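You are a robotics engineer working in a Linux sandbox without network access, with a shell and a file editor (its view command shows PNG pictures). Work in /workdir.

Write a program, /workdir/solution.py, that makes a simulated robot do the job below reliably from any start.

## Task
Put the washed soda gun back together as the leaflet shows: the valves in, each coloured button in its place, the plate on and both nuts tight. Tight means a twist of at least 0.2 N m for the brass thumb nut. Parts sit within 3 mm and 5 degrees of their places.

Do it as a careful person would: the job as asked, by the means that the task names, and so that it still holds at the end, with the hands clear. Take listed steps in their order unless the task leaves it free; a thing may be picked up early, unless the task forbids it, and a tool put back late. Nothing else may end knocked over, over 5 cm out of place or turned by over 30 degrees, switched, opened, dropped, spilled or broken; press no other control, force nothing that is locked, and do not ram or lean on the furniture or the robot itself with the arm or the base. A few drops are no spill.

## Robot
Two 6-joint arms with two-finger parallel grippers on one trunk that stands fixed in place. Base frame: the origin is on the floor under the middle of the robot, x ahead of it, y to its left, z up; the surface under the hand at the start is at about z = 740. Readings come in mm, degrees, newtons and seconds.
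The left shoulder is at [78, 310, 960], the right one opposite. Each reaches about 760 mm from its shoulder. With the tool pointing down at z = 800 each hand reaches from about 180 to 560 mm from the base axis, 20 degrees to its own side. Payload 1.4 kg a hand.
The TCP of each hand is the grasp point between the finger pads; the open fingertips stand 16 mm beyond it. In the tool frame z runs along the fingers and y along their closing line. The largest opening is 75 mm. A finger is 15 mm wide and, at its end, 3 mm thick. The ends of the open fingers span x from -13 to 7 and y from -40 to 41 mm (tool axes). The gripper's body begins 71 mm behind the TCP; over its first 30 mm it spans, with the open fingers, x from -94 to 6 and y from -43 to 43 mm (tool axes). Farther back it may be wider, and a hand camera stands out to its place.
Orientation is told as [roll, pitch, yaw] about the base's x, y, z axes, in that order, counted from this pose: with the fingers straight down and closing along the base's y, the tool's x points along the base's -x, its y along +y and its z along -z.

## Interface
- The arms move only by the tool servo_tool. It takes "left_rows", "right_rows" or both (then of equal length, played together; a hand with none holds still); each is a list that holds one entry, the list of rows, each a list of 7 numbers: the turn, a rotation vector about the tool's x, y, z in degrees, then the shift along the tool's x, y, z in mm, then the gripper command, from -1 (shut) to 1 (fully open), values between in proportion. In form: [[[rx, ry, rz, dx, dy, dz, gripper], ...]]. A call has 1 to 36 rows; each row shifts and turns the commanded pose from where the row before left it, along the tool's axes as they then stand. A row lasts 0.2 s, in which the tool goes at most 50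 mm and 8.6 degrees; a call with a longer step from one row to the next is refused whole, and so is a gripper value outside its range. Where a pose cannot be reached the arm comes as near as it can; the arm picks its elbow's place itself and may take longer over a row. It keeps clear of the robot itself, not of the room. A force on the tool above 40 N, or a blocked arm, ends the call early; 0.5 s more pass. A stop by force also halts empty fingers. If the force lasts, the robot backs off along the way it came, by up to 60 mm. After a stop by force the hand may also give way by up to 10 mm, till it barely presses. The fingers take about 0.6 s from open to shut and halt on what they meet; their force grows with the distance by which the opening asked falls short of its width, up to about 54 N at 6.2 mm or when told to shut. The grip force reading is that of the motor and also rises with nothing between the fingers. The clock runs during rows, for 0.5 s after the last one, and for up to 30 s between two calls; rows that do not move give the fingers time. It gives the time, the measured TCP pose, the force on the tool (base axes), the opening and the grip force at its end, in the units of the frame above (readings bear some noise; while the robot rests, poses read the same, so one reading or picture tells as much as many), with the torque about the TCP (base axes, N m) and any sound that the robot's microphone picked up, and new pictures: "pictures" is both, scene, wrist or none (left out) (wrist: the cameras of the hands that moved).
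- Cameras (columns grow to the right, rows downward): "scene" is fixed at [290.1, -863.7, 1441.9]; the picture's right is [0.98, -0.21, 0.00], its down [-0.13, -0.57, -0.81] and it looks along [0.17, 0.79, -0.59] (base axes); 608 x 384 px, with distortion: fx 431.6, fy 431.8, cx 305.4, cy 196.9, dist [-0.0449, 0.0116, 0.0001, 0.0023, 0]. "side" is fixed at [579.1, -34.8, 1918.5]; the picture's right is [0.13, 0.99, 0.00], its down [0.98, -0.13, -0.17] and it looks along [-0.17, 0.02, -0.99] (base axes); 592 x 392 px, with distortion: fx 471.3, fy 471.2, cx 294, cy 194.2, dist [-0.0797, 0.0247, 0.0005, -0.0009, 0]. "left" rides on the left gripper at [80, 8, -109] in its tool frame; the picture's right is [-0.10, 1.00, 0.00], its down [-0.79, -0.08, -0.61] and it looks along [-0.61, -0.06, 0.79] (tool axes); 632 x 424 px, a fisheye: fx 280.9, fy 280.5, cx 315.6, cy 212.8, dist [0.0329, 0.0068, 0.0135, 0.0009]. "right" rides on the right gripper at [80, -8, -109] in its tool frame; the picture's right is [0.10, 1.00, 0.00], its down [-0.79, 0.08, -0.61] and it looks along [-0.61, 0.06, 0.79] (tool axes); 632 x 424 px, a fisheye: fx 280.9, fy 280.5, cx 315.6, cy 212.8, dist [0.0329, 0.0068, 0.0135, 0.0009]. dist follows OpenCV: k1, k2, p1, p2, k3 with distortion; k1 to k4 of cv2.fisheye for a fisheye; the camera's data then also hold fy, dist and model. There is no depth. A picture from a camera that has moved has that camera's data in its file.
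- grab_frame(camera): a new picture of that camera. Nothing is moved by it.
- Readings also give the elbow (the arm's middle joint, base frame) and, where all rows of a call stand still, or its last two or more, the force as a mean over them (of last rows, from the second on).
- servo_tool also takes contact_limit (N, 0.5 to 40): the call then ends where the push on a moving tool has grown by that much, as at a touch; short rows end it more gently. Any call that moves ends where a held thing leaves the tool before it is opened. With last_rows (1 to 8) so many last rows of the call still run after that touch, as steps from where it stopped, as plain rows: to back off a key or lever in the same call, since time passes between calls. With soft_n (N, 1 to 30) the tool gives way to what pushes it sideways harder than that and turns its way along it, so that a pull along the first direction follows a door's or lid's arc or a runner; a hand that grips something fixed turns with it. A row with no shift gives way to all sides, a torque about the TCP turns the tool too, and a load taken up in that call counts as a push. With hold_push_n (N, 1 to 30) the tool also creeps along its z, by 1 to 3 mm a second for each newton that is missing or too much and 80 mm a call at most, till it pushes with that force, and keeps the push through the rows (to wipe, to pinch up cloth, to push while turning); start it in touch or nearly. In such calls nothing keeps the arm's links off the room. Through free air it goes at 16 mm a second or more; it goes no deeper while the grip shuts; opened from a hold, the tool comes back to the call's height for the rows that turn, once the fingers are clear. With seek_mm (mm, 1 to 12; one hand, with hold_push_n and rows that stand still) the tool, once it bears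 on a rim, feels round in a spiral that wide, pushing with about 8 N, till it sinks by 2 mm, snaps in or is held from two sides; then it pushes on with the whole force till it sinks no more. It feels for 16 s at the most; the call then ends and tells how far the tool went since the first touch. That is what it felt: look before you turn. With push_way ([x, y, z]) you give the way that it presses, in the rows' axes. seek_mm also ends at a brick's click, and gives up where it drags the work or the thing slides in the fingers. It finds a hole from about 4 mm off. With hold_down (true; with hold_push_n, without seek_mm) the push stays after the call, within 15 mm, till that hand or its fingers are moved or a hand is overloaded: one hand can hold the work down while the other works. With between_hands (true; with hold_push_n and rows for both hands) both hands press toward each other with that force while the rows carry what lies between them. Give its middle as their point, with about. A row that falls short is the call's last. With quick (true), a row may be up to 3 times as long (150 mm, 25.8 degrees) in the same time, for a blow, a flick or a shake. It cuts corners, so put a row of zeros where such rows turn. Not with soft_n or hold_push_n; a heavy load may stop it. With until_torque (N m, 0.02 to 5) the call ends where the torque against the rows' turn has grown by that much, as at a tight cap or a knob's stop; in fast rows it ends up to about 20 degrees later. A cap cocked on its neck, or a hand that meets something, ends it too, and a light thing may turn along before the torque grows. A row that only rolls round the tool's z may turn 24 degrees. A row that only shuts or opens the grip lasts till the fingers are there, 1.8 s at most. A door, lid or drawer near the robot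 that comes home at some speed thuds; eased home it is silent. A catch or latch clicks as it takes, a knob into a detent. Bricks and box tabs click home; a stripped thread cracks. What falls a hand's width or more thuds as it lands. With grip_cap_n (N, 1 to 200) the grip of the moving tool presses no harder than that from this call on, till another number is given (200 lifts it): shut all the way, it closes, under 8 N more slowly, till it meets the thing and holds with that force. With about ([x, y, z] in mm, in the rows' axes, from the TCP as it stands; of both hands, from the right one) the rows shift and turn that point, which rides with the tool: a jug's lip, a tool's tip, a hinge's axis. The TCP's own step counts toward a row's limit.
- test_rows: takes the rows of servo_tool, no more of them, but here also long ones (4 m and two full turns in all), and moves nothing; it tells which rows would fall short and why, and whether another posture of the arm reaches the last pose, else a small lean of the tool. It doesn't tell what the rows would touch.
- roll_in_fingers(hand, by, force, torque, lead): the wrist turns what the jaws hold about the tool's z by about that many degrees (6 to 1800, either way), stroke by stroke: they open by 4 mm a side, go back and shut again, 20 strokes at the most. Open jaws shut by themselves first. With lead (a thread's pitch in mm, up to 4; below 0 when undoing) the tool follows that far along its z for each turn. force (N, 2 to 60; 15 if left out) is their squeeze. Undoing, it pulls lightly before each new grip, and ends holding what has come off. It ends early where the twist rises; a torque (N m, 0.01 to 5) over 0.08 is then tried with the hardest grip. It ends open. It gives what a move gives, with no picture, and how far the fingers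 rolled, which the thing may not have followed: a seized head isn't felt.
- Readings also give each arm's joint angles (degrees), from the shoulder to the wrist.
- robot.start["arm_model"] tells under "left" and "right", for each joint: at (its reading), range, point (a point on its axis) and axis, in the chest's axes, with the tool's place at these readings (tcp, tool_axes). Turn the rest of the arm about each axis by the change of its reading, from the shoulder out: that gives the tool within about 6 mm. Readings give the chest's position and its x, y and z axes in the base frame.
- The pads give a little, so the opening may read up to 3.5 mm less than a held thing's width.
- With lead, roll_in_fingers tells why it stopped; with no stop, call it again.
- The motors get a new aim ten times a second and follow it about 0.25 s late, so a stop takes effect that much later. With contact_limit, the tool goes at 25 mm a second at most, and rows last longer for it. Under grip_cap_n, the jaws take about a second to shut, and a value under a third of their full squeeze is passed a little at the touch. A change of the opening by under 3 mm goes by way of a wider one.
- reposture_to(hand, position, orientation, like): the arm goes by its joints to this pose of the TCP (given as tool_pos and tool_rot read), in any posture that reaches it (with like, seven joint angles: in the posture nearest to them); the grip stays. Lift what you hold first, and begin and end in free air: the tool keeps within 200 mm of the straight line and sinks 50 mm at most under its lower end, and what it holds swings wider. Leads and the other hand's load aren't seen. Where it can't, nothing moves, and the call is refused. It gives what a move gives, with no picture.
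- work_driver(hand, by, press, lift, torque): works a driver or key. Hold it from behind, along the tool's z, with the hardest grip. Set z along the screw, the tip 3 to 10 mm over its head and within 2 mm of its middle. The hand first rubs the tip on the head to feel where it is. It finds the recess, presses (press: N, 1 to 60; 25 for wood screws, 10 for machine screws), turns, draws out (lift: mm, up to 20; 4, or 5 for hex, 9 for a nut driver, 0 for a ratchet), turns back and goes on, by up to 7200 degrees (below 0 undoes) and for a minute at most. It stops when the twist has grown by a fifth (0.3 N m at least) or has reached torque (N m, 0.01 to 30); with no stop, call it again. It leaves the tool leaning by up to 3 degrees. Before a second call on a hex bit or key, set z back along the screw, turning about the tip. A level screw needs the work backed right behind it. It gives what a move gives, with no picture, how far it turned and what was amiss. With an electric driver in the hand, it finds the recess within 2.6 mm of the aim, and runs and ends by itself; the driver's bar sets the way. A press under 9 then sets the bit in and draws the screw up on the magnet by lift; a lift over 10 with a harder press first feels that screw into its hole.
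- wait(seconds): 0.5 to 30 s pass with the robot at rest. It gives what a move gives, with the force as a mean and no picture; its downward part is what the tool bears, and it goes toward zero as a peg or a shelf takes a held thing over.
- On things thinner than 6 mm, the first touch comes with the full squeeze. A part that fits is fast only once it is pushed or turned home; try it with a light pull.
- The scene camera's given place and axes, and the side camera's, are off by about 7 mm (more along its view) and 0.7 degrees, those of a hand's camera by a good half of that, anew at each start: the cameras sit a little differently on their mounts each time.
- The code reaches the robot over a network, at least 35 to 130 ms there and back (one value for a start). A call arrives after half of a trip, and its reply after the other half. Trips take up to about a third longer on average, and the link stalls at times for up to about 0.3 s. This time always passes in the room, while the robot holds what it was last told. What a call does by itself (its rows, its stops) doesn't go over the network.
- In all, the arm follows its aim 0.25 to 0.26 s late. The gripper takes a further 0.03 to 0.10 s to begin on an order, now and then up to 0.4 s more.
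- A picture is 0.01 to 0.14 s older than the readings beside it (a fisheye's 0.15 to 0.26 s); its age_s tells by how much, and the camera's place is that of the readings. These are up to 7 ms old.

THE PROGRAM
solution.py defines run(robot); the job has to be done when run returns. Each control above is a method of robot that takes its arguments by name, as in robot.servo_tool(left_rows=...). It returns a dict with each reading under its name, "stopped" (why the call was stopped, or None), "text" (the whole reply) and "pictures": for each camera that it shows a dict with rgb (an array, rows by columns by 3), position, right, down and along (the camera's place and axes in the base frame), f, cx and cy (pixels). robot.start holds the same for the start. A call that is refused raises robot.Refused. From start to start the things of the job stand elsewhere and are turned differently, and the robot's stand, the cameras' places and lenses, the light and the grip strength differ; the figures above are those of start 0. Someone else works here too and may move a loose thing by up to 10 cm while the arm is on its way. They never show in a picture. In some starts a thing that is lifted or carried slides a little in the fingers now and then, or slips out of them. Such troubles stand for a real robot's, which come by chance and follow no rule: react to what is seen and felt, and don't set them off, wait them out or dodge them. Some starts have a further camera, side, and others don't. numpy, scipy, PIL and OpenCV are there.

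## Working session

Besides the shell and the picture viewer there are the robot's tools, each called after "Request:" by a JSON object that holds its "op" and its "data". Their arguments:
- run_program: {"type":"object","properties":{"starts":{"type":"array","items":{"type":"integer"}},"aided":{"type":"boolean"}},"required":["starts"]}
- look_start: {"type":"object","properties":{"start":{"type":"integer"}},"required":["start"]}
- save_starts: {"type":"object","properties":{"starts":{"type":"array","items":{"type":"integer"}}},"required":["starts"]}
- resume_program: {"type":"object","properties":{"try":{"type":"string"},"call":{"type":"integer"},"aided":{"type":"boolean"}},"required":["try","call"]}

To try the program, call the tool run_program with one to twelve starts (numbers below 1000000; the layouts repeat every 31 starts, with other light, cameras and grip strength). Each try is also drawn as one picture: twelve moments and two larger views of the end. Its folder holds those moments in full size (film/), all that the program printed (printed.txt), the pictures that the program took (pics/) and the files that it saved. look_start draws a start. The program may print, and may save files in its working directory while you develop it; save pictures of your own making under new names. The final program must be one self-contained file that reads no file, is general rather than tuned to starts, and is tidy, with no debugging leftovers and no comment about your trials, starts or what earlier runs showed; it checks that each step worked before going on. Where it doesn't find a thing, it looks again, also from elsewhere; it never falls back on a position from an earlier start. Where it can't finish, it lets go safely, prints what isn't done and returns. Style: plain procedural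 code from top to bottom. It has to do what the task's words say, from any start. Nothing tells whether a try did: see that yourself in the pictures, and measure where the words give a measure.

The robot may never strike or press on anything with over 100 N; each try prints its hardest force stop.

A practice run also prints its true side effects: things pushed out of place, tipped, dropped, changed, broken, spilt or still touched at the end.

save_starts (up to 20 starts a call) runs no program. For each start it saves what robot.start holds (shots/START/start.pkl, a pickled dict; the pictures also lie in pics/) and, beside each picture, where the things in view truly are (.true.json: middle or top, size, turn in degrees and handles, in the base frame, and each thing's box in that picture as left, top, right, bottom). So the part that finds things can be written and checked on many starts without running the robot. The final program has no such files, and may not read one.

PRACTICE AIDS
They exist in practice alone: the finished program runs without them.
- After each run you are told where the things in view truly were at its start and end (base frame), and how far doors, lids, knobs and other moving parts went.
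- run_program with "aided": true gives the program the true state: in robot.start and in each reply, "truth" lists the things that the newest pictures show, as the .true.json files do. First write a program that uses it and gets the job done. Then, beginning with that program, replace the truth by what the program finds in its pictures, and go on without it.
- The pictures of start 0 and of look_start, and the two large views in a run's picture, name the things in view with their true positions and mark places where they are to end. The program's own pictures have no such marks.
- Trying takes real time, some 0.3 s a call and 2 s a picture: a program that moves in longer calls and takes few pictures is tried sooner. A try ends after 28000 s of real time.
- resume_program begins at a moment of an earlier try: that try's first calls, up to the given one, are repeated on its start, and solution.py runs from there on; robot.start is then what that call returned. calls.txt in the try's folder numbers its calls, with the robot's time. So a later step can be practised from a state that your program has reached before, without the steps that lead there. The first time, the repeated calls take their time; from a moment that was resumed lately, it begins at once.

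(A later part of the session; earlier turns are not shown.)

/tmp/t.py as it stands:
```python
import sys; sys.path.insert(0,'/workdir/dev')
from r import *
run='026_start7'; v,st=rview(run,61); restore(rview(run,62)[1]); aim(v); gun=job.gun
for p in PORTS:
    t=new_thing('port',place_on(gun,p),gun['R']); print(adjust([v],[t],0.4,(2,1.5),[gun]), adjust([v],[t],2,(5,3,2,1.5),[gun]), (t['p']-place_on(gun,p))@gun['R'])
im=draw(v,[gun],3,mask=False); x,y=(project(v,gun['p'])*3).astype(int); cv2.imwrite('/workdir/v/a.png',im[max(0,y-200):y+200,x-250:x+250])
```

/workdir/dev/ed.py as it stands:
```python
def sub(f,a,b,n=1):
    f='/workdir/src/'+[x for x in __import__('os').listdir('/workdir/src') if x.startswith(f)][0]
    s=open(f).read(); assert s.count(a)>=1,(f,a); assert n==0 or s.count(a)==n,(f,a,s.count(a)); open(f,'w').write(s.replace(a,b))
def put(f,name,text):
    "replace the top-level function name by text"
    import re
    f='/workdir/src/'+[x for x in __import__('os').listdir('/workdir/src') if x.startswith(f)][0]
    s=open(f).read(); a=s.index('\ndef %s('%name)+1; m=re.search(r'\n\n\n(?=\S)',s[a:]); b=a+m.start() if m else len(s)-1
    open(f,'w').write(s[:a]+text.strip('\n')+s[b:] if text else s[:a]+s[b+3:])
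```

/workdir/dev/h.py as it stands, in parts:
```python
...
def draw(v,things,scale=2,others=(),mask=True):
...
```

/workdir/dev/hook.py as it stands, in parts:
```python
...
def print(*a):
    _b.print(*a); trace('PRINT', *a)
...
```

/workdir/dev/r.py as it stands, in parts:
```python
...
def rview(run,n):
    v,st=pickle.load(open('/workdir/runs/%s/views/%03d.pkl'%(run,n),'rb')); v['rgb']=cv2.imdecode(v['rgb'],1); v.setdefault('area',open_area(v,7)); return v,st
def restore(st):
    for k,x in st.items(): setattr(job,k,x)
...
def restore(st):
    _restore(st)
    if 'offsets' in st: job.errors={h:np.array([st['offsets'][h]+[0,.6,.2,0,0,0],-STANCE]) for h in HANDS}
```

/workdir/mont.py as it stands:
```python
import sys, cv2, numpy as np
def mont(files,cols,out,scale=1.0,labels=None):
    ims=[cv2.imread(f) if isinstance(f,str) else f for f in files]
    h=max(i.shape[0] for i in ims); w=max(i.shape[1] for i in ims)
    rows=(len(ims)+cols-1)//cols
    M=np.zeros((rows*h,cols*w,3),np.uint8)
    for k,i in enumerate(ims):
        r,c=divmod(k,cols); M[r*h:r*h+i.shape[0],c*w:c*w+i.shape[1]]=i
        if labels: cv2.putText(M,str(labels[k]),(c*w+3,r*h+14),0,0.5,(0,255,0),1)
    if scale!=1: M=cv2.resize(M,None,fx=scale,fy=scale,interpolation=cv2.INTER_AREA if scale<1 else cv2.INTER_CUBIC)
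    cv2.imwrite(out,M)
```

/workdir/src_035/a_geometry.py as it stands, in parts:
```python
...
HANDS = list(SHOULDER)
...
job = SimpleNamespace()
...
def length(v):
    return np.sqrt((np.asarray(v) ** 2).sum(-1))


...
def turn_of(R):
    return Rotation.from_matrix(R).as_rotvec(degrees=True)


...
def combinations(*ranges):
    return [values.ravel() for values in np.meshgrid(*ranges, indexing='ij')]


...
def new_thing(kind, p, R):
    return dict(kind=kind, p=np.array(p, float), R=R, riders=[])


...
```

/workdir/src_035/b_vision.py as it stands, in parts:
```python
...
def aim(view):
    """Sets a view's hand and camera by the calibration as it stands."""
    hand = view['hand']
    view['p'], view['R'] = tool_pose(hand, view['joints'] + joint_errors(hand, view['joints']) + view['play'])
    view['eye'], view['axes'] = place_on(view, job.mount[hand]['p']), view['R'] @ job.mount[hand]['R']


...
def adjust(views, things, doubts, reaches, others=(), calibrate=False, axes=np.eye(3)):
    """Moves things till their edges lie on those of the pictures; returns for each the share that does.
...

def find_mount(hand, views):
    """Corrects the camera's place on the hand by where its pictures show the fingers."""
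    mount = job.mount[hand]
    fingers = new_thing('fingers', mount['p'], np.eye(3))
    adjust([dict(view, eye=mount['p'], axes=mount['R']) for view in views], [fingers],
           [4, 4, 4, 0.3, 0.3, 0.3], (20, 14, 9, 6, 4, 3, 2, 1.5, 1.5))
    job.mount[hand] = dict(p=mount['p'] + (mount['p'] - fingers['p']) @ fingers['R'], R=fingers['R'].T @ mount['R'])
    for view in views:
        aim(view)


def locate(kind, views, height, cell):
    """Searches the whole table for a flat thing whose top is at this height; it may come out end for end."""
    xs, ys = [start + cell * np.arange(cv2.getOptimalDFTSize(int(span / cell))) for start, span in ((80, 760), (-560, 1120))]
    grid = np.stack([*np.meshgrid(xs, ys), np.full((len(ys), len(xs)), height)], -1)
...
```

View /workdir/v/a.png

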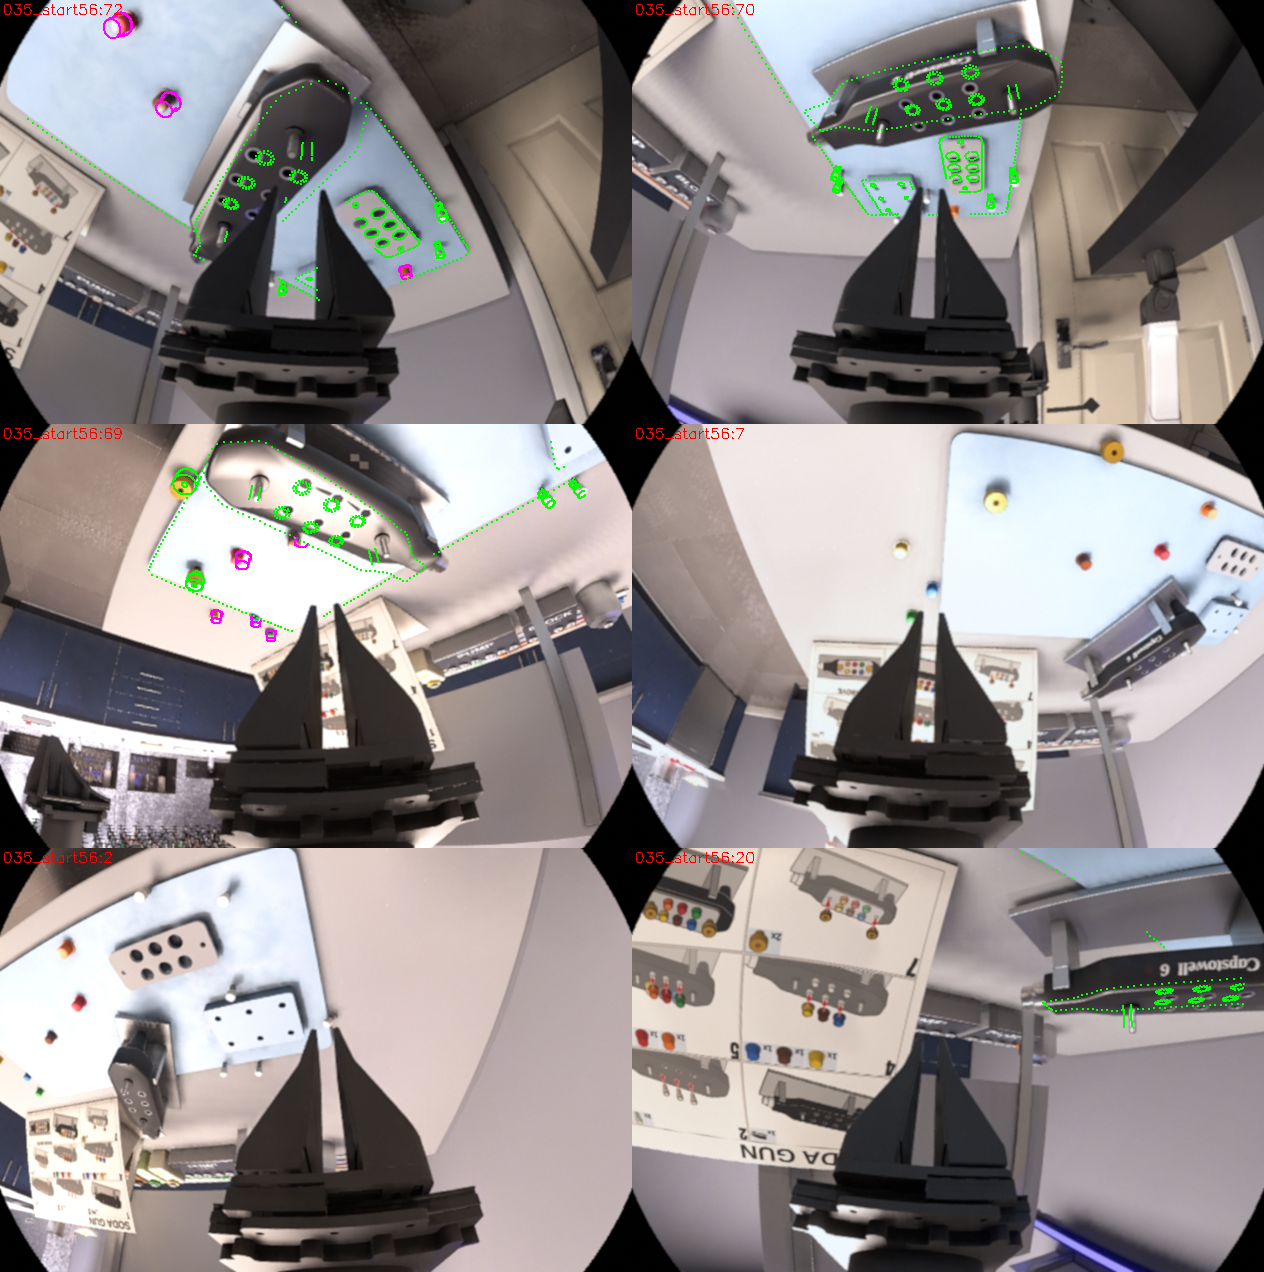

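```bash
cd /workdir/dev; cat > c1.py <<'EOF'
from r import *
run=sys.argv[1]
ims=[]
for n in map(int,sys.argv[2:]):
    v,st=rview(run,n); st=rview(run,int(os.environ.get('ST',57)))[1]; restore(st); aim(v)
    f=new_thing('fingers',v['eye'],v['R'])
    im=draw(v,[f,st['board'],st['plate']],2,mask=False)[250:700,330:930] if os.environ.get('F') else draw(v,[f,st['board'],st['plate'],st['gun']]+[p for p in st['loose'] if p['kind']!='plate'],1,mask=False)
    cv2.putText(im,str(n)+v['hand'],(2,14),0,.5,(0,0,255)); ims.append(im)
print(job.mount, job.errors)
for h in HANDS: print(h, turn_of(job.mount[h]['R']))
mont(ims,2,'/workdir/v/a.png')
EOF
rm -f ../v/a.png; F=1 python c1.py 035_start56 28 30 32 25; ls ../runs/035_start56/pics | head
```

```text
{'left': {'p': array([  77.18,    2.62, -103.54]), 'R': array([[-0.1 , -0.79, -0.6 ],
       [ 0.99, -0.08, -0.06],
       [-0.  , -0.6 ,  0.8 ]])}, 'right': {'p': array([  79.56,   -1.61, -104.93]), 'R': array([[ 0.1 , -0.79, -0.61],
       [ 1.  ,  0.07,  0.06],
       [-0.  , -0.61,  0.79]])}} {'left': array([[-0.18,  0.08, -0.06, -1.04,  2.1 ,  3.84],
       [-4.52, -2.39, -0.64, -0.02, -0.01, -0.  ]]), 'right': array([[ 0.05, -0.02, -0.11,  1.33,  0.77,  1.26],
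       [ 4.71,  2.27, -0.86,  0.02, -0.06,  0.  ]])}
left [-28.07 -30.87  92.06]
right [-30.73 -27.62  81.17]
000_left.json
000_left.png
000_right.json
000_right.png
000_scene.json
000_scene.png
000_side.json
000_side.png
006_left.json
006_left.png
```

View /workdir/v/a.png

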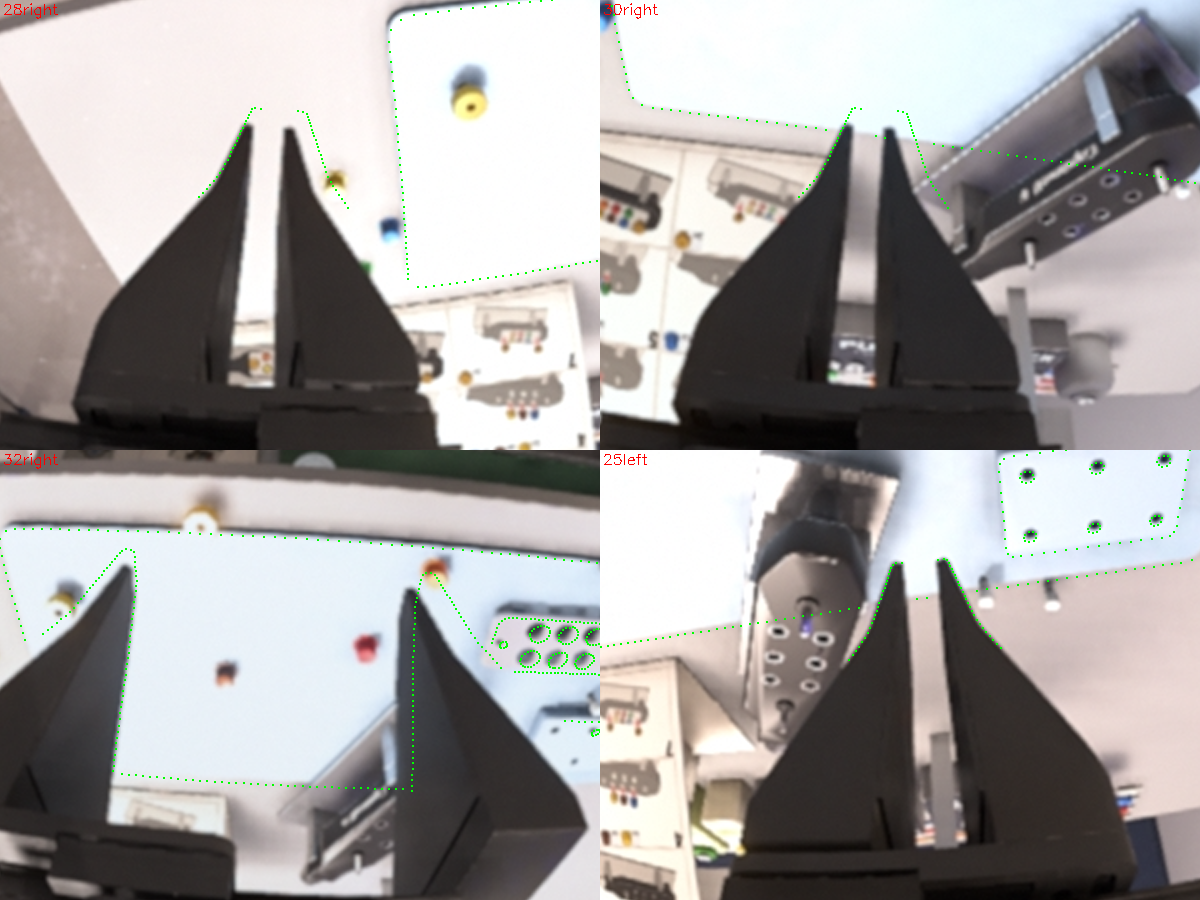

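```bash
cd /workdir/dev; rm -f ../v/a.png; ST=12 F=1 python c1.py 035_start56 6 7 8 10; python - <<'EOF'
from r import *
for n in (1,6,12,23,28,33):
    v,st=rview('035_start56',n); print(n,v['hand'],v['width'],st['mount']['right']['p'],turn_of(st['mount']['right']['R']),st['mount']['left']['p'],turn_of(st['mount']['left']['R']))
EOF
```

```text
{'left': {'p': array([  77.56,    2.66, -103.39]), 'R': array([[-0.1 , -0.79, -0.6 ],
       [ 1.  , -0.08, -0.06],
       [-0.  , -0.61,  0.79]])}, 'right': {'p': array([  77.  ,   -5.25, -112.5 ]), 'R': array([[ 0.1 , -0.79, -0.61],
       [ 1.  ,  0.08,  0.06],
       [-0.  , -0.61,  0.79]])}} {'left': array([[-0.28, -0.  , -0.04, -1.03,  1.91,  4.2 ],
       [-0.55, -2.31,  0.24,  0.  ,  0.05, -0.  ]]), 'right': array([[ 0.25,  0.08,  0.14,  1.08,  0.57,  2.12],
       [ 1.29,  2.23, -1.13, -0.03,  0.18,  0.  ]])}
left [-28.21 -31.03  92.  ]
right [-30.69 -27.7   81.04]
1 left 7.9 [  80.13   -7.86 -108.78] [-30.57 -27.69  81.07] [  79.14    7.43 -109.28] [-28.46 -31.37  91.68]
6 right 8.1 [  80.13   -7.86 -108.78] [-30.57 -27.69  81.07] [  77.56    2.66 -103.39] [-28.21 -31.03  92.  ]
12 left 7.9 [  77.     -5.25 -112.5 ] [-30.69 -27.7   81.04] [  77.56    2.66 -103.39] [-28.21 -31.03  92.  ]
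23 left 7.9 [  77.     -5.25 -112.5 ] [-30.69 -27.7   81.04] [  77.56    2.66 -103.39] [-28.21 -31.03  92.  ]
28 right 8.1 [  77.     -5.25 -112.5 ] [-30.69 -27.7   81.04] [  77.18    2.62 -103.54] [-28.07 -30.87  92.06]
33 right 8.1 [  79.56   -1.61 -104.93] [-30.73 -27.62  81.17] [  77.18    2.62 -103.54] [-28.07 -30.87  92.06]
```

View /workdir/v/a.png

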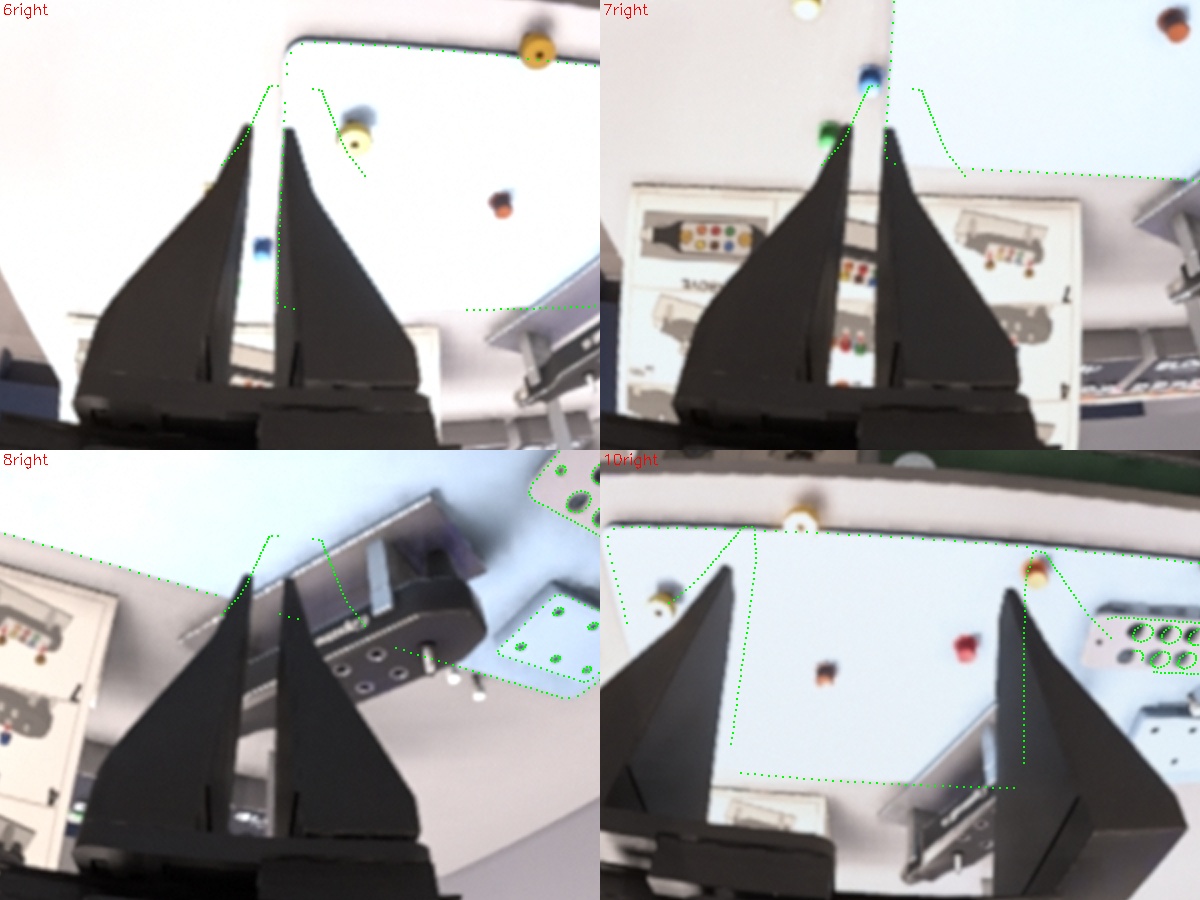

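```bash
cd /workdir/dev; python - <<'EOF'
from ed import *
put('b','find_mount','''
def find_mount(hand, views):
    """Corrects the camera's place on the hand by where its pictures show the fingers, starting from several guesses."""
    mount, guesses = job.mount[hand], np.c_[tuple(combinations((0, -7, 7, -14, 14), (0, -7, 7, -14, 14)))]
    own = [dict(view, eye=mount['p'], axes=mount['R']) for view in views]
    guesses = [new_thing('fingers', mount['p'] + mount['R'][:, :2] @ guess, np.eye(3)) for guess in guesses]
    shares = [adjust(own[-2:], [one], [5, 5, 5, 0.1, 0.1, 0.1], (12, 9, 6, 4, 3, 2))[0] for one in guesses]
    fingers = new_thing('fingers', guesses[int(np.argmax(shares))]['p'], np.eye(3))
    share = adjust(own, [fingers], [4, 4, 4, 0.3, 0.3, 0.3], (9, 6, 4, 3, 2, 1.5, 1.5))[0]
    trace('mount', hand, fingers['p'] - mount['p'], share, np.sort(shares)[::-1])  #DEV
    job.mount[hand] = dict(p=mount['p'] + (mount['p'] - fingers['p']) @ fingers['R'], R=fingers['R'].T @ mount['R'])
    for view in views:
        aim(view)
''')
EOF
cat > m1.py <<'EOF'
from r import *
import copy
rng=np.random.default_rng(0)
LOG=[]
def trace(*a): LOG.append(a)
import h; h.trace=trace
for run in sys.argv[1:]:
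    st0=rview(run,1)[1]; st1=rview(run,12)[1]
    for hand,ns in (('left',range(1,6)),('right',range(6,11))):
        V=[rview(run,n)[0] for n in ns]; out=[]
        for k in range(3):
            restore(copy.deepcopy(st0)); t0=time.time()
            if k: job.mount[hand]['p']=out[0]+np.clip(rng.normal(0,8,3),-15,15)
            find_mount(hand,V); out.append(job.mount[hand]['p']); 
            if k==0: a=LOG[-1]
        print(run,hand,'shift',(out[0]-st0['mount'][hand]['p']).round(1),'vs old',(out[0]-st1['mount'][hand]['p']).round(1),'share %.2f'%a[3],a[4][[0,3,6,12]],'repeat',[round(float(length(o-out[0])),2) for o in out[1:]],'%.1fs'%(time.time()-t0),flush=True)
EOF
export OMP_NUM_THREADS=1; R=($(cd ../runs; ls -d 035_* 034_* 032_*)); (python m1.py ${R[@]:0:17} > /tmp/o/m1a.txt 2>&1 &); python m1.py ${R[@]:17} > /tmp/o/m1b.txt 2>&1; sleep 5; cat /tmp/o/m1?.txt
```

```text
032_start1 left shift [-3.2 -0.6 11.6] vs old [-0.1 -0.1  0.3] share 0.81 [0.79 0.77 0.42 0.11] repeat [0.02, 0.01] 2.2s
032_start1 right shift [ 3.3 -0.3 -9.3] vs old [ 0.  -0.  -0.1] share 0.90 [0.91 0.9  0.15 0.1 ] repeat [0.01, 0.0] 2.7s
032_start10 left shift [-0.2 -1.6 -0.6] vs old [ 0. -0.  0.] share 0.85 [0.84 0.84 0.21 0.14] repeat [0.0, 0.0] 2.6s
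032_start10 right shift [-1.9  0.8  0.3] vs old [-0.  0. -0.] share 0.92 [0.91 0.91 0.44 0.15] repeat [0.0, 0.0] 2.2s
032_start11 left shift [-3.5 -3.1  6.5] vs old [-0.  -0.   0.1] share 0.88 [0.87 0.86 0.21 0.12] repeat [0.0, 0.0] 2.3s
032_start11 right shift [-5.8  0.8  0. ] vs old [-0.1  0.  -0. ] share 0.87 [0.86 0.86 0.85 0.13] repeat [0.0, 0.0] 2.2s
032_start12 left shift [-3.4  1.  -3. ] vs old [-0.1  0.  -0.1] share 0.82 [0.83 0.83 0.2  0.14] repeat [0.0, 0.0] 2.3s
032_start12 right shift [-2.7  3.6  3.8] vs old [-0.   0.   0.1] share 0.90 [0.89 0.89 0.33 0.12] repeat [0.0, 0.01] 2.4s
032_start14 left shift [ 6.2 -1.8 -7.6] vs old [ 0.1 -0.  -0.1] share 0.89 [0.82 0.82 0.22 0.13] repeat [0.01, 0.0] 2.1s
032_start14 right shift [ 0.2  3.8 -2.6] vs old [-0.  0. -0.] share 0.90 [0.9  0.9  0.9  0.14] repeat [0.0, 0.0] 2.3s
032_start18 left shift [1.4 0.5 0.5] vs old [0. 0. 0.] share 0.84 [0.8  0.79 0.19 0.11] repeat [0.0, 0.0] 2.2s
032_start18 right shift [ 3.8 -2.4  2.3] vs old [ 0.1 -0.   0.1] share 0.85 [0.7 0.7 0.2 0.1] repeat [0.0, 0.01] 2.7s
032_start19 left shift [-3.2 -0.4 -1.4] vs old [-0.1 -0.  -0. ] share 0.87 [0.86 0.85 0.25 0.14] repeat [0.0, 0.01] 2.6s
032_start19 right shift [-5.7 -1.6  5.3] vs old [-0.  -0.   0.1] share 0.92 [0.93 0.92 0.3  0.13] repeat [0.0, 0.0] 2.2s
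032_start20 left shift [ 2.7 -0.6  0.8] vs old [ 0.1 -0.   0. ] share 0.84 [0.8  0.79 0.2  0.11] repeat [0.0, 0.0] 2.3s
032_start20 right shift [ 1.9  1.  -4.1] vs old [ 0.   0.  -0.1] share 0.89 [0.86 0.86 0.17 0.13] repeat [0.0, 0.0] 2.1s
032_start22 left shift [ 3.5 -0.5 -0.2] vs old [0.1 0.  0. ] share 0.83 [0.73 0.22 0.19 0.14] repeat [0.01, 0.01] 1.8s
032_start22 right shift [2.9 2.4 0.9] vs old [0.1 0.  0. ] share 0.85 [0.77 0.77 0.25 0.1 ] repeat [0.0, 0.0] 1.8s
032_start25 left shift [ 4.3 -0.6  1.7] vs old [ 0.1 -0.   0.1] share 0.88 [0.86 0.86 0.15 0.08] repeat [0.0, 0.0] 2.3s
032_start25 right shift [-2.8 -1.2 -2.3] vs old [-0. -0. -0.] share 0.90 [0.87 0.87 0.87 0.11] repeat [0.0, 0.0] 2.5s
032_start28 left shift [ 3.7 -4.3 -4.3] vs old [ 0.1 -0.  -0.1] share 0.89 [0.84 0.84 0.21 0.12] repeat [0.0, 0.0] 2.3s
032_start28 right shift [-3.7 -0.8  3.2] vs old [-0.1 -0.   0.1] share 0.78 [0.74 0.73 0.14 0.12] repeat [0.0, 0.01] 2.5s
032_start6 left shift [0.8 0.5 2.4] vs old [0.  0.  0.1] share 0.87 [0.9  0.89 0.18 0.13] repeat [0.0, 0.0] 2.2s
032_start6 right shift [-4.4  1.4  4. ] vs old [-0.   0.   0.1] share 0.91 [0.91 0.9  0.3  0.16] repeat [0.0, 0.0] 2.4s
034_start15 left shift [-1.5 -1.1  3. ] vs old [-0.  -0.   0.1] share 0.86 [0.85 0.85 0.32 0.13] repeat [0.01, 0.0] 2.3s
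034_start15 right shift [ 6.7  0.6 -1.2] vs old [0.1 0.  0. ] share 0.86 [0.84 0.83 0.15 0.09] repeat [0.0, 0.0] 2.2s
034_start16 left shift [ 1.4 -2.   0.4] vs old [ 0. -0.  0.] share 0.90 [0.87 0.87 0.37 0.1 ] repeat [0.0, 0.0] 2.0s
034_start16 right shift [-3.3  0.3 -1.6] vs old [-0.1  0.  -0. ] share 0.87 [0.84 0.84 0.83 0.13] repeat [0.0, 0.01] 2.2s
034_start17 left shift [ 5.1 -4.   6. ] vs old [ 0.1 -0.1  0.2] share 0.85 [0.79 0.79 0.22 0.1 ] repeat [0.0, 0.0] 2.3s
034_start17 right shift [-1.9  4.4  0.6] vs old [-0.   0.1  0. ] share 0.89 [0.82 0.82 0.18 0.1 ] repeat [0.0, 0.0] 2.7s
034_start19 left shift [-3.2 -0.4 -1.4] vs old [-0.1 -0.  -0. ] share 0.86 [0.86 0.86 0.19 0.15] repeat [0.0, 0.0] 2.6s
034_start19 right shift [-5.7 -1.6  5.2] vs old [-0.  -0.   0.1] share 0.91 [0.92 0.92 0.3  0.13] repeat [0.0, 0.0] 2.6s
034_start23 left shift [ 0.3 -0.3 -6.4] vs old [-0.  -0.  -0.1] share 0.87 [0.86 0.86 0.16 0.13] repeat [0.0, 0.01] 2.4s
034_start23 right shift [4.2 4.4 1. ] vs old [0.1 0.  0.1] share 0.88 [0.88 0.88 0.88 0.1 ] repeat [0.0, 0.0] 2.6s
034_start25 left shift [ 4.4 -0.6  1.5] vs old [ 0.1 -0.   0.1] share 0.86 [0.84 0.84 0.15 0.09] repeat [0.01, 0.0] 2.3s
034_start25 right shift [-2.9 -1.2 -2.2] vs old [-0. -0. -0.] share 0.91 [0.88 0.88 0.87 0.11] repeat [0.01, 0.0] 2.3s
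034_start27 left shift [-0.5 -2.4 -2.5] vs old [-0. -0. -0.] share 0.90 [0.88 0.88 0.22 0.14] repeat [0.0, 0.0] 2.3s
034_start27 right shift [ 0.1 -1.  -1.3] vs old [ 0. -0. -0.] share 0.83 [0.87 0.87 0.17 0.13] repeat [0.0, 0.0] 1.9s
034_start29 left shift [ 2.6  1.2 -2.2] vs old [ 0.  0. -0.] share 0.91 [0.9  0.9  0.19 0.12] repeat [0.0, 0.0] 2.3s
034_start29 right shift [ 3.   0.2 -0. ] vs old [ 0.1 -0.   0. ] share 0.84 [0.81 0.23 0.16 0.13] repeat [0.0, 0.0] 1.7s
034_start30 left shift [ 5.2 -3.1  1.1] vs old [ 0.1 -0.   0.1] share 0.87 [0.87 0.87 0.16 0.12] repeat [0.0, 0.0] 2.4s
034_start30 right shift [ 0.8 -2.2 -0.9] vs old [ 0. -0. -0.] share 0.85 [0.85 0.85 0.18 0.14] repeat [0.0, 0.0] 2.4s
034_start4 left shift [ 0.8 -2.5 -5.6] vs old [-0.  -0.  -0.1] share 0.86 [0.89 0.89 0.22 0.12] repeat [0.0, 0.0] 2.3s
034_start4 right shift [-2.4 -3.9 -1.4] vs old [-0. -0. -0.] share 0.85 [0.89 0.89 0.89 0.14] repeat [0.0, 0.0] 1.7s
034_start52 left shift [-4.   1.9 -0.3] vs old [-0.  0. -0.] share 0.87 [0.83 0.83 0.22 0.12] repeat [0.0, 0.0] 2.0s
034_start52 right shift [ 3.2 -2.   3.1] vs old [ 0.1 -0.   0.1] share 0.90 [0.88 0.88 0.18 0.1 ] repeat [0.0, 0.0] 1.7s
035_start34 left shift [0.7 6.7 0.9] vs old [0.  0.1 0. ] share 0.85 [0.88 0.87 0.24 0.11] repeat [0.0, 0.0] 2.3s
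035_start34 right shift [ 0.9  2.3 -2.2] vs old [ 0.  0. -0.] share 0.88 [0.89 0.89 0.89 0.12] repeat [0.0, 0.0] 2.4s
035_start35 left shift [ 3.4 -2.  -2.3] vs old [ 0.1 -0.  -0. ] share 0.88 [0.92 0.92 0.91 0.11] repeat [0.0, 0.0] 2.2s
035_start35 right shift [-3.1 -4.4  5.2] vs old [-0.  -0.   0.1] share 0.86 [0.89 0.89 0.89 0.11] repeat [0.0, 0.0] 2.1s
035_start41 left shift [ 1.4 -0.7  2.4] vs old [ 0. -0.  0.] share 0.91 [0.89 0.88 0.21 0.12] repeat [0.0, 0.0] 2.4s
035_start41 right shift [-1.1  6.5 -4.6] vs old [-0.   0.1 -0.1] share 0.92 [0.91 0.91 0.88 0.12] repeat [0.0, 0.0] 2.7s
035_start49 left shift [-1.3  1.   3.8] vs old [0.  0.  0.1] share 0.89 [0.82 0.81 0.2  0.13] repeat [0.0, 0.0] 2.3s
035_start49 right shift [-2.5 -1.6  4.5] vs old [-0.  -0.   0.1] share 0.88 [0.81 0.8  0.2  0.13] repeat [0.0, 0.0] 2.3s
035_start50 left shift [1.1 0.5 1.1] vs old [ 0. -0.  0.] share 0.88 [0.9  0.9  0.88 0.14] repeat [0.0, 0.0] 1.7s
035_start50 right shift [-5.4 -1.5  4.7] vs old [-0.1 -0.   0.1] share 0.89 [0.82 0.82 0.79 0.12] repeat [0.0, 0.0] 2.4s
035_start51 left shift [-1.8  5.3  4.4] vs old [-0.   0.1  0.1] share 0.85 [0.85 0.85 0.22 0.13] repeat [0.0, 0.0] 2.3s
035_start51 right shift [2.  1.1 1.3] vs old [0. 0. 0.] share 0.90 [0.88 0.88 0.87 0.12] repeat [0.0, 0.0] 2.3s
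035_start55 left shift [3.3 0.2 3. ] vs old [0.1 0.  0.1] share 0.87 [0.84 0.84 0.16 0.12] repeat [0.0, 0.0] 2.4s
035_start55 right shift [-9.2 -0.   9.4] vs old [-0.1 -0.   0.1] share 0.93 [0.92 0.91 0.31 0.14] repeat [0.0, 0.0] 2.8s
035_start56 left shift [-1.6 -4.8  6. ] vs old [ 0.  -0.1  0.1] share 0.87 [0.83 0.82 0.79 0.1 ] repeat [0.0, 0.01] 2.3s
035_start56 right shift [ 6.8  8.6 -1.6] vs old [9.9 6.  2.1] share 0.89 [0.89 0.88 0.16 0.09] repeat [0.0, 0.0] 2.3s
035_start58 left shift [ 4.2  2.8 -3.9] vs old [ 0.1  0.  -0.1] share 0.89 [0.88 0.88 0.37 0.13] repeat [0.0, 0.0] 2.7s
035_start58 right shift [1.  4.2 0.9] vs old [0.  0.1 0. ] share 0.85 [0.91 0.91 0.43 0.12] repeat [0.0, 0.0] 2.4s
035_start60 left shift [ 1.6 -3.3 -2.1] vs old [ 0. -0. -0.] share 0.92 [0.91 0.91 0.91 0.12] repeat [0.0, 0.0] 2.6s
035_start60 right shift [-0.5 -0.2  4. ] vs old [-0.  -0.   0.1] share 0.84 [0.81 0.17 0.16 0.14] repeat [0.0, 0.01] 3.6s
035_start61 left shift [  1.7   4.4 -10.6] vs old [-0.   0.1 -0.2] share 0.90 [0.9  0.9  0.24 0.13] repeat [0.0, 0.01] 2.7s
035_start61 right shift [ 4.6 -1.3 -1.9] vs old [ 0.1 -0.  -0. ] share 0.87 [0.86 0.86 0.18 0.15] repeat [0.0, 0.0] 2.5s
035_start83 left shift [-0.4  3.9 -4.2] vs old [-0.   0.1 -0.1] share 0.87 [0.84 0.84 0.2  0.13] repeat [0.0, 0.01] 2.3s
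035_start83 right shift [-0.4  0.5 -2.5] vs old [-0. -0. -0.] share 0.89 [0.88 0.88 0.84 0.13] repeat [0.0, 0.0] 2.7s
```

```bash
cd /workdir; grep -v ' spot ' runs/035_start34/log.txt | grep -B14 -A3 "PRINT valve 5" | cut -c1-250; echo ......; grep -v ' spot ' runs/035_start34/log.txt | sed -n '/STEP orange/,$p' | grep -v "look round" | cut -c1-230 | head -120
```

```text
603/135 sight valve [417.29 341.62 763.2 ] moved [-1.44  0.37 -0.2 ] tilt 0.0 0.94 reverse 0.34 ('gun va', [413.0, 339.0, 763.0], 'tilt', 0, 'yaw', 73.0)
603/135 FIT valve_5 [417.29 341.62 763.2 ] left 1.78 15.0 0.06
606/135   . 221 l 8 [415.4 342.1 828.4] off [-0.5  0.5  1.6] F [-1.3, 0.2, 0.4] Mz -0.01 w 24.2 
606/135   view 102
606/135 sight valve [416.4  340.61 763.16] moved [-0.89 -1.   -0.04] tilt 0.01 0.87 reverse 0.2 ('gun va', [413.0, 339.0, 763.0], 'tilt', 0, 'yaw', 73.0)
609/135   . 222 l 9 [415.1 340.9 786.8] off [1.8 2.  4. ] F [-0.3, 0.4, 0.0] Mz 0.0 w 24.2 
609/135 lower miss [-0.08 -0.34 -0.04] had [1.59 0.95 1.1 ]
610/135   . 223 l 3 [415.3 341.3 787. ] off [0.2 0.4 0.2] F [-0.7, -0.6, -1.0] Mz -0.03 w 24.2 
610/136   view 103
610/136 sight valve [417.2  340.94 763.02] moved [ 0.8   0.33 -0.14] tilt 0.01 0.91 reverse 0.29 ('gun va', [413.0, 339.0, 763.0], 'tilt', 0, 'yaw', 73.0)
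610/136 take miss [ 0.52 -0.42 -0.38]
611/136   . 224 l 1 [415.6 340.3 787.4] off [0.4 0.1 0.5] F [1.6, 0.1, 0.1] Mz -0.04 w 24.2 
612/136   . 225 l 2 [417.2 341.  790.3] off [2.1 0.8 3.4] F [-0.5, -0.5, 0.7] Mz 0.0 w 10.7 stopped in row 1 (left hand): the force on the tool passed its limit at 40 N (the readings are from after the stop); the commanded pose is now the measured on
613/136   . 226 l 0 [417.4 340.7 790.4] off [ 2.3  0.9 -3.6] F [0.5, -0.2, 0.1] Mz 0.01 w 10.7 take command ('stops so far', '1, the hardest at 40 N')
613/136 PRINT valve 5: stopped in row 1 (left hand): the force on the tool passed its limit at 40 N (the readings are from after the stop); the commanded pose is now the measured one
614/136   . 227 l 2 [417.4 340.8 790.4] off [ 0.2 -0.2  0.1] F [-0.1, -0.1, -0.5] Mz 0.0 w 22.7  ('stops so far', '1, the hardest at 40 N')
616/136   . 228 l 5 [418.4 340.8 826.8] off [-3.2 -0.5 -6.6] F [-0.1, 0.2, -1.3] Mz -0.03 w 22.7  ('stops so far', '1, the hardest at 40 N')
620/136   . 229 l 15 [424.9  39.4 957.2] off [0.9 1.5 1. ] F [-0.7, 0.4, -0.5] Mz 0.01 w 7.2  ('stops so far', '1, the hardest at 40 N')
......
1051/185 STEP orange button
1051/186 RELAY button [ 625.32 -300.9   749.  ] 95.95 right 250.32 -40.0 0 12.54
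1055/186   . 412 l 15 [ 305.7  392.  1022.6] off [ 3.1  1.7 -0.4] F [1.1, 0.2, 0.4] Mz 0.01 w 21.7  ('stops so far', '1, the hardest at 40 N')
1060/186   . 413 r 17 [ 624.4 -313.4  804.9] off [ 1.6 -2.1  6.3] F [-2.1, -0.1, 0.4] Mz 0.04 w 43.6  ('stops so far', '1, the hardest at 40 N')
1060/186   view 195
1060/187 sight button [ 622.28 -298.03  749.01] moved [-3.05  2.87  0.01] tilt 96.03 0.24 reverse 0.15 ('orange', [619.0, -302.0, 749.0], 'tilt', 95, 'yaw', -4.0)
1060/187 PRINT orange button: a button is not where it was
1062/187   . 414 r 5 [ 632.5 -316.5  853.5] off [ -1.4  -0.3 -10.1] F [4.9, -2.4, -0.6] Mz 0.01 w 43.6  ('stops so far', '1, the hardest at 40 N')
1065/187   . 415 r 14 [ 299.8 -410.2 1020.4] off [ 3.5  1.2 -1.7] F [1.7, -1.1, 1.3] Mz -0.03 w 43.6  ('stops so far', '1, the hardest at 40 N')
1070/187   . 416 l 17 [423.1  38.7 957.7] off [-1.4  1.8  1.5] F [-1.9, 1.3, -0.7] Mz 0.03 w 7.4  ('stops so far', '1, the hardest at 40 N')
1070/187   view 196
1074/187   . 417 l 15 [ 305.7  389.9 1022.6] off [ 3.1 -0.4 -0.4] F [1.6, 1.0, 1.3] Mz -0.01 w 7.4  ('stops so far', '1, the hardest at 40 N')
1078/188   . 418 r 18 [431.  -10.3 956.1] off [-2.6 -3.6  1.7] F [-2.3, -2.4, -1.9] Mz -0.03 w 7.3  ('stops so far', '1, the hardest at 40 N')
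1078/188   view 197
1078/192 fit gun [0.81 0.34 0.38 0.5  0.43 0.4  0.23 0.19 0.24 0.19 0.2  0.19 0.21 0.19 0.16 0.2  0.17 0.19 0.8  0.33 0.37 0.49 0.42 0.38] [442.85  15.49 837.11] -123.44 ('soda g', [423.0, -8.0, 805.0], 'tilt', 0, 'yaw', -123.0)
1087/192   . 419 r 16 [ 300.2 -410.8 1021.2] off [ 3.9  0.6 -0.9] F [1.2, -1.2, 0.0] Mz 0.01 w 7.3  ('stops so far', '1, the hardest at 40 N')
1090/192   . 420 l 14 [544.6 301.4 876.3] off [-1.8  1.2  4.8] F [-2.2, 0.6, 0.7] Mz 0.02 w 7.4  ('stops so far', '1, the hardest at 40 N')
1090/192   view 198
1090/193 board moved [-1.63  0.21 -0.03] [-0.01  0.01 -0.1 ] 0.54 3
1095/194   . 421 l 12 [ 305.6  390.8 1023.6] off [3.1 0.5 0.7] F [1.0, 0.5, 0.5] Mz -0.02 w 7.4  ('stops so far', '1, the hardest at 40 N')
1099/194   . 422 r 15 [ 619.3 -306.2  832.8] off [0.6 1.9 3.9] F [-0.5, 0.2, -0.9] Mz 0.04 w 7.3  ('stops so far', '1, the hardest at 40 N')
1099/194   view 199
1101/194   . 423 r 10 [ 526.7 -274.8  813.5] off [-0.7 -1.3 -5.4] F [3.3, 0.2, -1.3] Mz -0.04 w 7.3  ('stops so far', '1, the hardest at 40 N')
1101/194   view 200
1104/195   . 424 r 11 [ 691.6 -178.1  865.5] off [1.5 0.4 5.9] F [0.0, 0.4, -0.1] Mz 0.0 w 7.3  ('stops so far', '1, the hardest at 40 N')
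1104/195   view 201
1107/195   . 425 r 7 [ 622.  -179.2  833.7] off [ 2.6 -0.6  4.8] F [-2.6, -1.1, 0.5] Mz 0.0 w 7.3  ('stops so far', '1, the hardest at 40 N')
1107/195   view 202
1107/196 FOUND nut [ 548.65 -332.61  750.76] tilt 0.02 9.0 0.68 [ 0.27  1.01 -0.28]
1113/198   . 426 r 13 [ 624.4 -283.8  850.4] off [-1.7  1.1 -9.2] F [-1.1, 0.2, -0.8] Mz -0.01 w 7.3  ('stops so far', '1, the hardest at 40 N')
1113/198   view 203
1116/199   . 427 r 9 [ 501.  -364.4  813.6] off [ 2.   4.2 -5.3] F [2.5, -0.7, -0.7] Mz -0.02 w 7.3  ('stops so far', '1, the hardest at 40 N')
1116/199   view 204
1118/199   . 428 r 7 [ 501.8 -309.3  821.6] off [0.8 1.2 2.7] F [-2.3, 0.3, 0.1] Mz -0.04 w 7.3  ('stops so far', '1, the hardest at 40 N')
1118/199   view 205
1124/199   . 429 r 28 [ 669.5 -341.   821.6] off [3.1 0.1 8.9] F [-0.7, -0.7, 0.6] Mz 0.0 w 7.3  ('stops so far', '1, the hardest at 40 N')
1124/199   view 206
1124/202 FOUND button [ 620.04 -299.84  749.77] tilt 95.52 -84.73 0.48 [ 0.63  0.95 -0.14]
1124/203 gun cost 13.3 barred 0 options 0
1124/203 STEP orange button
1124/203 RELAY button [ 620.04 -299.84  749.77] 95.52 right 65.27 45.0 0 7.13
1134/203   . 430 r 23 [ 618.1 -307.5  803.4] off [0.9 1.3 2.5] F [-3.5, 1.7, 0.6] Mz 0.0 w 44.6  ('stops so far', '1, the hardest at 40 N')
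1134/203   view 207
1134/203 sight button [ 624.67 -303.09  748.83] moved [ 4.64 -3.25 -0.94] tilt 95.22 0.65 reverse 0.31 ('orange', [619.0, -302.0, 749.0], 'tilt', 95, 'yaw', -4.0)
1136/203   . 431 r 9 [ 621.4 -310.6  760.1] off [2.4 3.2 7.8] F [-2.3, 1.0, -0.1] Mz -0.01 w 44.6  ('stops so far', '1, the hardest at 40 N')
1136/203 lower miss [ 0.43 -1.44 -0.16] had [-0.04  0.42  0.31]
1137/203   . 432 r 3 [ 622.6 -309.6  761.9] off [1.3 1.  1.8] F [0.4, -0.6, -0.1] Mz -0.01 w 44.6  ('stops so far', '1, the hardest at 40 N')
1137/203   view 208
1137/203 sight button [ 625.51 -298.85  748.39] moved [ 0.84  4.24 -0.44] tilt 93.26 0.74 reverse 0.29 ('orange', [619.0, -302.0, 749.0], 'tilt', 95, 'yaw', -4.0)
1137/203 take miss [-0.92 -0.41 -2.33]
1140/203   . 433 r 9 [ 622.8 -309.5  760.8] off [4.  2.7 8.8] F [-0.8, 0.5, 1.7] Mz -0.03 w 44.6  ('stops so far', '1, the hardest at 40 N')
1140/203 lower miss [-1.22 -0.41 -1.17] had [ 0.11 -0.08  0.25]
1141/203   . 434 r 3 [ 623.3 -308.4  761.3] off [0.5 1.1 0.5] F [-3.9, 0.6, 1.2] Mz 0.01 w 44.6  ('stops so far', '1, the hardest at 40 N')
1141/203   view 209
1141/204 sight button [ 625.65 -298.73  747.97] moved [ 1.01  2.28 -0.42] tilt 92.65 0.71 reverse 0.24 ('orange', [619.0, -302.0, 749.0], 'tilt', 95, 'yaw', -4.0)
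1141/204 take miss [-1.25 -0.54 -2.08]
1144/204   . 435 r 9 [ 621.8 -308.   758.7] off [3.  3.3 7.5] F [2.5, -0.7, 0.4] Mz 0.02 w 44.6  ('stops so far', '1, the hardest at 40 N')
1144/204 lower miss [ 0.2  -0.92  0.53] had [-0.31 -0.23 -0.16]
1145/204   . 436 r 3 [ 622.1 -306.9  758.7] off [0.3 1.1 0. ] F [-1.5, -0.2, -0.3] Mz -0.01 w 44.6  ('stops so far', '1, the hardest at 40 N')
1145/204   view 210
1145/204 sight button [ 626.08 -298.58  748.02] moved [0.97 1.45 0.05] tilt 92.93 0.69 reverse 0.22 ('orange', [619.0, -302.0, 749.0], 'tilt', 95, 'yaw', -4.0)
1145/204 take miss [ 0.49 -1.5   0.56]
1146/204   . 437 r 1 [ 624.6 -307.2  760.6] off [1.7 1.4 1.9] F [-2.7, 0.9, 1.3] Mz 0.0 w 44.6  ('stops so far', '1, the hardest at 40 N')
1147/204   . 438 r 2 [ 625.1 -307.5  760.4] off [2.2 1.1 1.8] F [-1.6, 1.0, 0.6] Mz -0.02 w 22.1  ('stops so far', '1, the hardest at 40 N')
1147/204 PRINT orange button: the fingers did not shut on the thing as they should
1148/204   . 439 r 2 [ 625.  -307.6  760.5] off [2.1 0.9 1.9] F [0.0, 0.4, 0.6] Mz 0.01 w 33.9  ('stops so far', '1, the hardest at 40 N')
1150/204   . 440 r 5 [ 625.  -306.8  793.8] off [ -3.5   1.4 -13.2] F [0.2, -0.3, -1.6] Mz 0.03 w 33.9  ('stops so far', '1, the hardest at 40 N')
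1154/204   . 441 r 16 [441.7  -6.6 945.5] off [ 0.1  1.3 -8.8] F [2.7, 0.9, 0.9] Mz 0.05 w 8.0  ('stops so far', '1, the hardest at 40 N')
1154/204   view 211
1158/204   . 442 r 18 [ 299.2 -410.2 1020.2] off [ 2.9  1.2 -1.9] F [1.7, -0.7, 1.5] Mz 0.01 w 8.0  ('stops so far', '1, the hardest at 40 N')
1163/205   . 443 l 17 [424.1  38.6 958.5] off [-0.5  1.   2.4] F [-0.7, 0.6, -0.6] Mz 0.04 w 7.4  ('stops so far', '1, the hardest at 40 N')
1163/205   view 212
1163/209 fit gun [0.77 0.35 0.38 0.5  0.45 0.37 0.26 0.26 0.23 0.22 0.22 0.2  0.77 0.35 0.39 0.49 0.43 0.36 0.24 0.24 0.15 0.19 0.23 0.17] [443.07  15.75 836.59] -123.27 ('soda g', [423.0, -8.0, 805.0], 'tilt', 0, 'yaw', -123.0)
1170/209   . 444 l 12 [544.6 284.7 878.2] off [ 0.7 -1.4  6.7] F [0.3, 0.0, 0.3] Mz -0.01 w 7.4  ('stops so far', '1, the hardest at 40 N')
1170/209   view 213
1170/209 board moved [-2.04  0.75 -0.03] [-0.01  0.01 -0.07] 0.49 3
1175/211   . 445 l 11 [ 306.1  389.3 1021.7] off [ 3.5 -1.  -1.2] F [2.1, 0.4, 0.3] Mz 0.03 w 7.4  ('stops so far', '1, the hardest at 40 N')
1178/211   . 446 r 15 [ 618.  -300.5  831.8] off [-1.3  1.8  2.9] F [-4.1, -0.6, -0.5] Mz 0.0 w 8.0  ('stops so far', '1, the hardest at 40 N')
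1178/211   view 214
1181/211   . 447 r 10 [ 527.2 -275.   813.2] off [-0.2 -1.5 -5.7] F [2.3, 0.7, -0.7] Mz -0.01 w 8.0  ('stops so far', '1, the hardest at 40 N')
1181/211   view 215
1184/211   . 448 r 11 [ 689.3 -179.   863.2] off [-0.9 -0.5  3.6] F [-4.4, -1.7, -0.1] Mz 0.02 w 8.0  ('stops so far', '1, the hardest at 40 N')
1184/212   view 216
1186/212   . 449 r 7 [ 633.6 -179.8  864.3] off [ 1.9  0.8 -5.3] F [2.6, 0.6, -0.2] Mz 0.01 w 8.0  ('stops so far', '1, the hardest at 40 N')
1186/212   view 217
1186/213 FOUND nut [ 548.   -332.46  750.74] tilt 0.02 9.56 0.69 [ 0.31  1.   -0.27]
1186/216 FOUND button [ 623.72 -301.04  749.83] tilt 94.31 -87.84 0.48 [0.58 0.9  0.07]
1186/216 gun cost 13.27 barred 0 options 0
1186/216 STEP orange button
1186/217 RELAY button [ 623.72 -301.04  749.83] 94.31 right 62.16 45.0 0 12.92
1196/217   . 450 r 18 [ 622.5 -309.1  804.9] off [2.1 0.7 3.9] F [-2.2, 0.0, 0.6] Mz 0.01 w 43.8  ('stops so far', '1, the hardest at 40 N')
1196/217   view 218
1196/217 sight button [ 628.29 -304.13  748.66] moved [ 4.57 -3.09 -1.17] tilt 93.86 0.61 reverse 0.27 ('orange', [622.0, -304.0, 749.0], 'tilt', 98, 'yaw', -29.0)
1198/217   . 451 r 9 [ 623.1 -313.4  757.5] off [1.2 2.3 5.6] F [-3.8, 1.2, 1.1] Mz -0.04 w 43.8  ('stops so far', '1, the hardest at 40 N')
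1198/217 lower miss [1.9  0.44 2.36] had [-0.25 -0.55  0.03]
1201/217   . 452 r 9 [ 624.8 -312.5  759.5] off [2.3 3.  6.7] F [-3.1, 0.8, 0.7] Mz 0.02 w 43.8  ('stops so far', '1, the hardest at 40 N')
1201/217 lower miss [ 0.12 -0.46  0.35] had [ 0.42 -0.39  0.85]
1202/217   . 453 r 3 [ 625.3 -311.4  760.2] off [0.5 1.1 0.7] F [-0.7, -0.2, 0.2] Mz 0.02 w 43.8  ('stops so far', '1, the hardest at 40 N')
1202/217   view 219
1202/217 sight button [ 629.15 -300.98  748.46] moved [ 0.86  3.15 -0.2 ] tilt 94.44 0.74 reverse 0.29 ('orange', [622.0, -304.0, 749.0], 'tilt', 98, 'yaw', -29.0)
1202/217 take miss [-0.29 -0.13 -0.58]
1203/217   . 454 r 2 [ 627.2 -311.4  761.9] off [2.4 1.1 2.4] F [0.9, 0.2, 0.6] Mz 0.04 w 22.2  ('stops so far', '1, the hardest at 40 N')
1203/217 PRINT orange button: the fingers did not shut on the thing as they should
1204/217   . 455 r 2 [ 627.2 -311.9  761.9] off [2.4 0.6 2.4] F [0.4, -0.1, 0.1] Mz -0.01 w 34.3  ('stops so far', '1, the hardest at 40 N')
1206/217   . 456 r 5 [ 628.3 -311.6  795.9] off [ -2.4   0.9 -12.6] F [2.1, -0.6, -0.4] Mz -0.02 w 34.3  ('stops so far', '1, the hardest at 40 N')
1211/217   . 457 r 20 [ 301.1 -411.  1020.4] off [ 4.8  0.4 -1.7] F [1.2, -1.0, 0.5] Mz 0.01 w 34.3  ('stops so far', '1, the hardest at 40 N')
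1211/217 PRINT not done: orange button, plate, nut 1, tightening nut 1, nut 2, tightening nut 2
```

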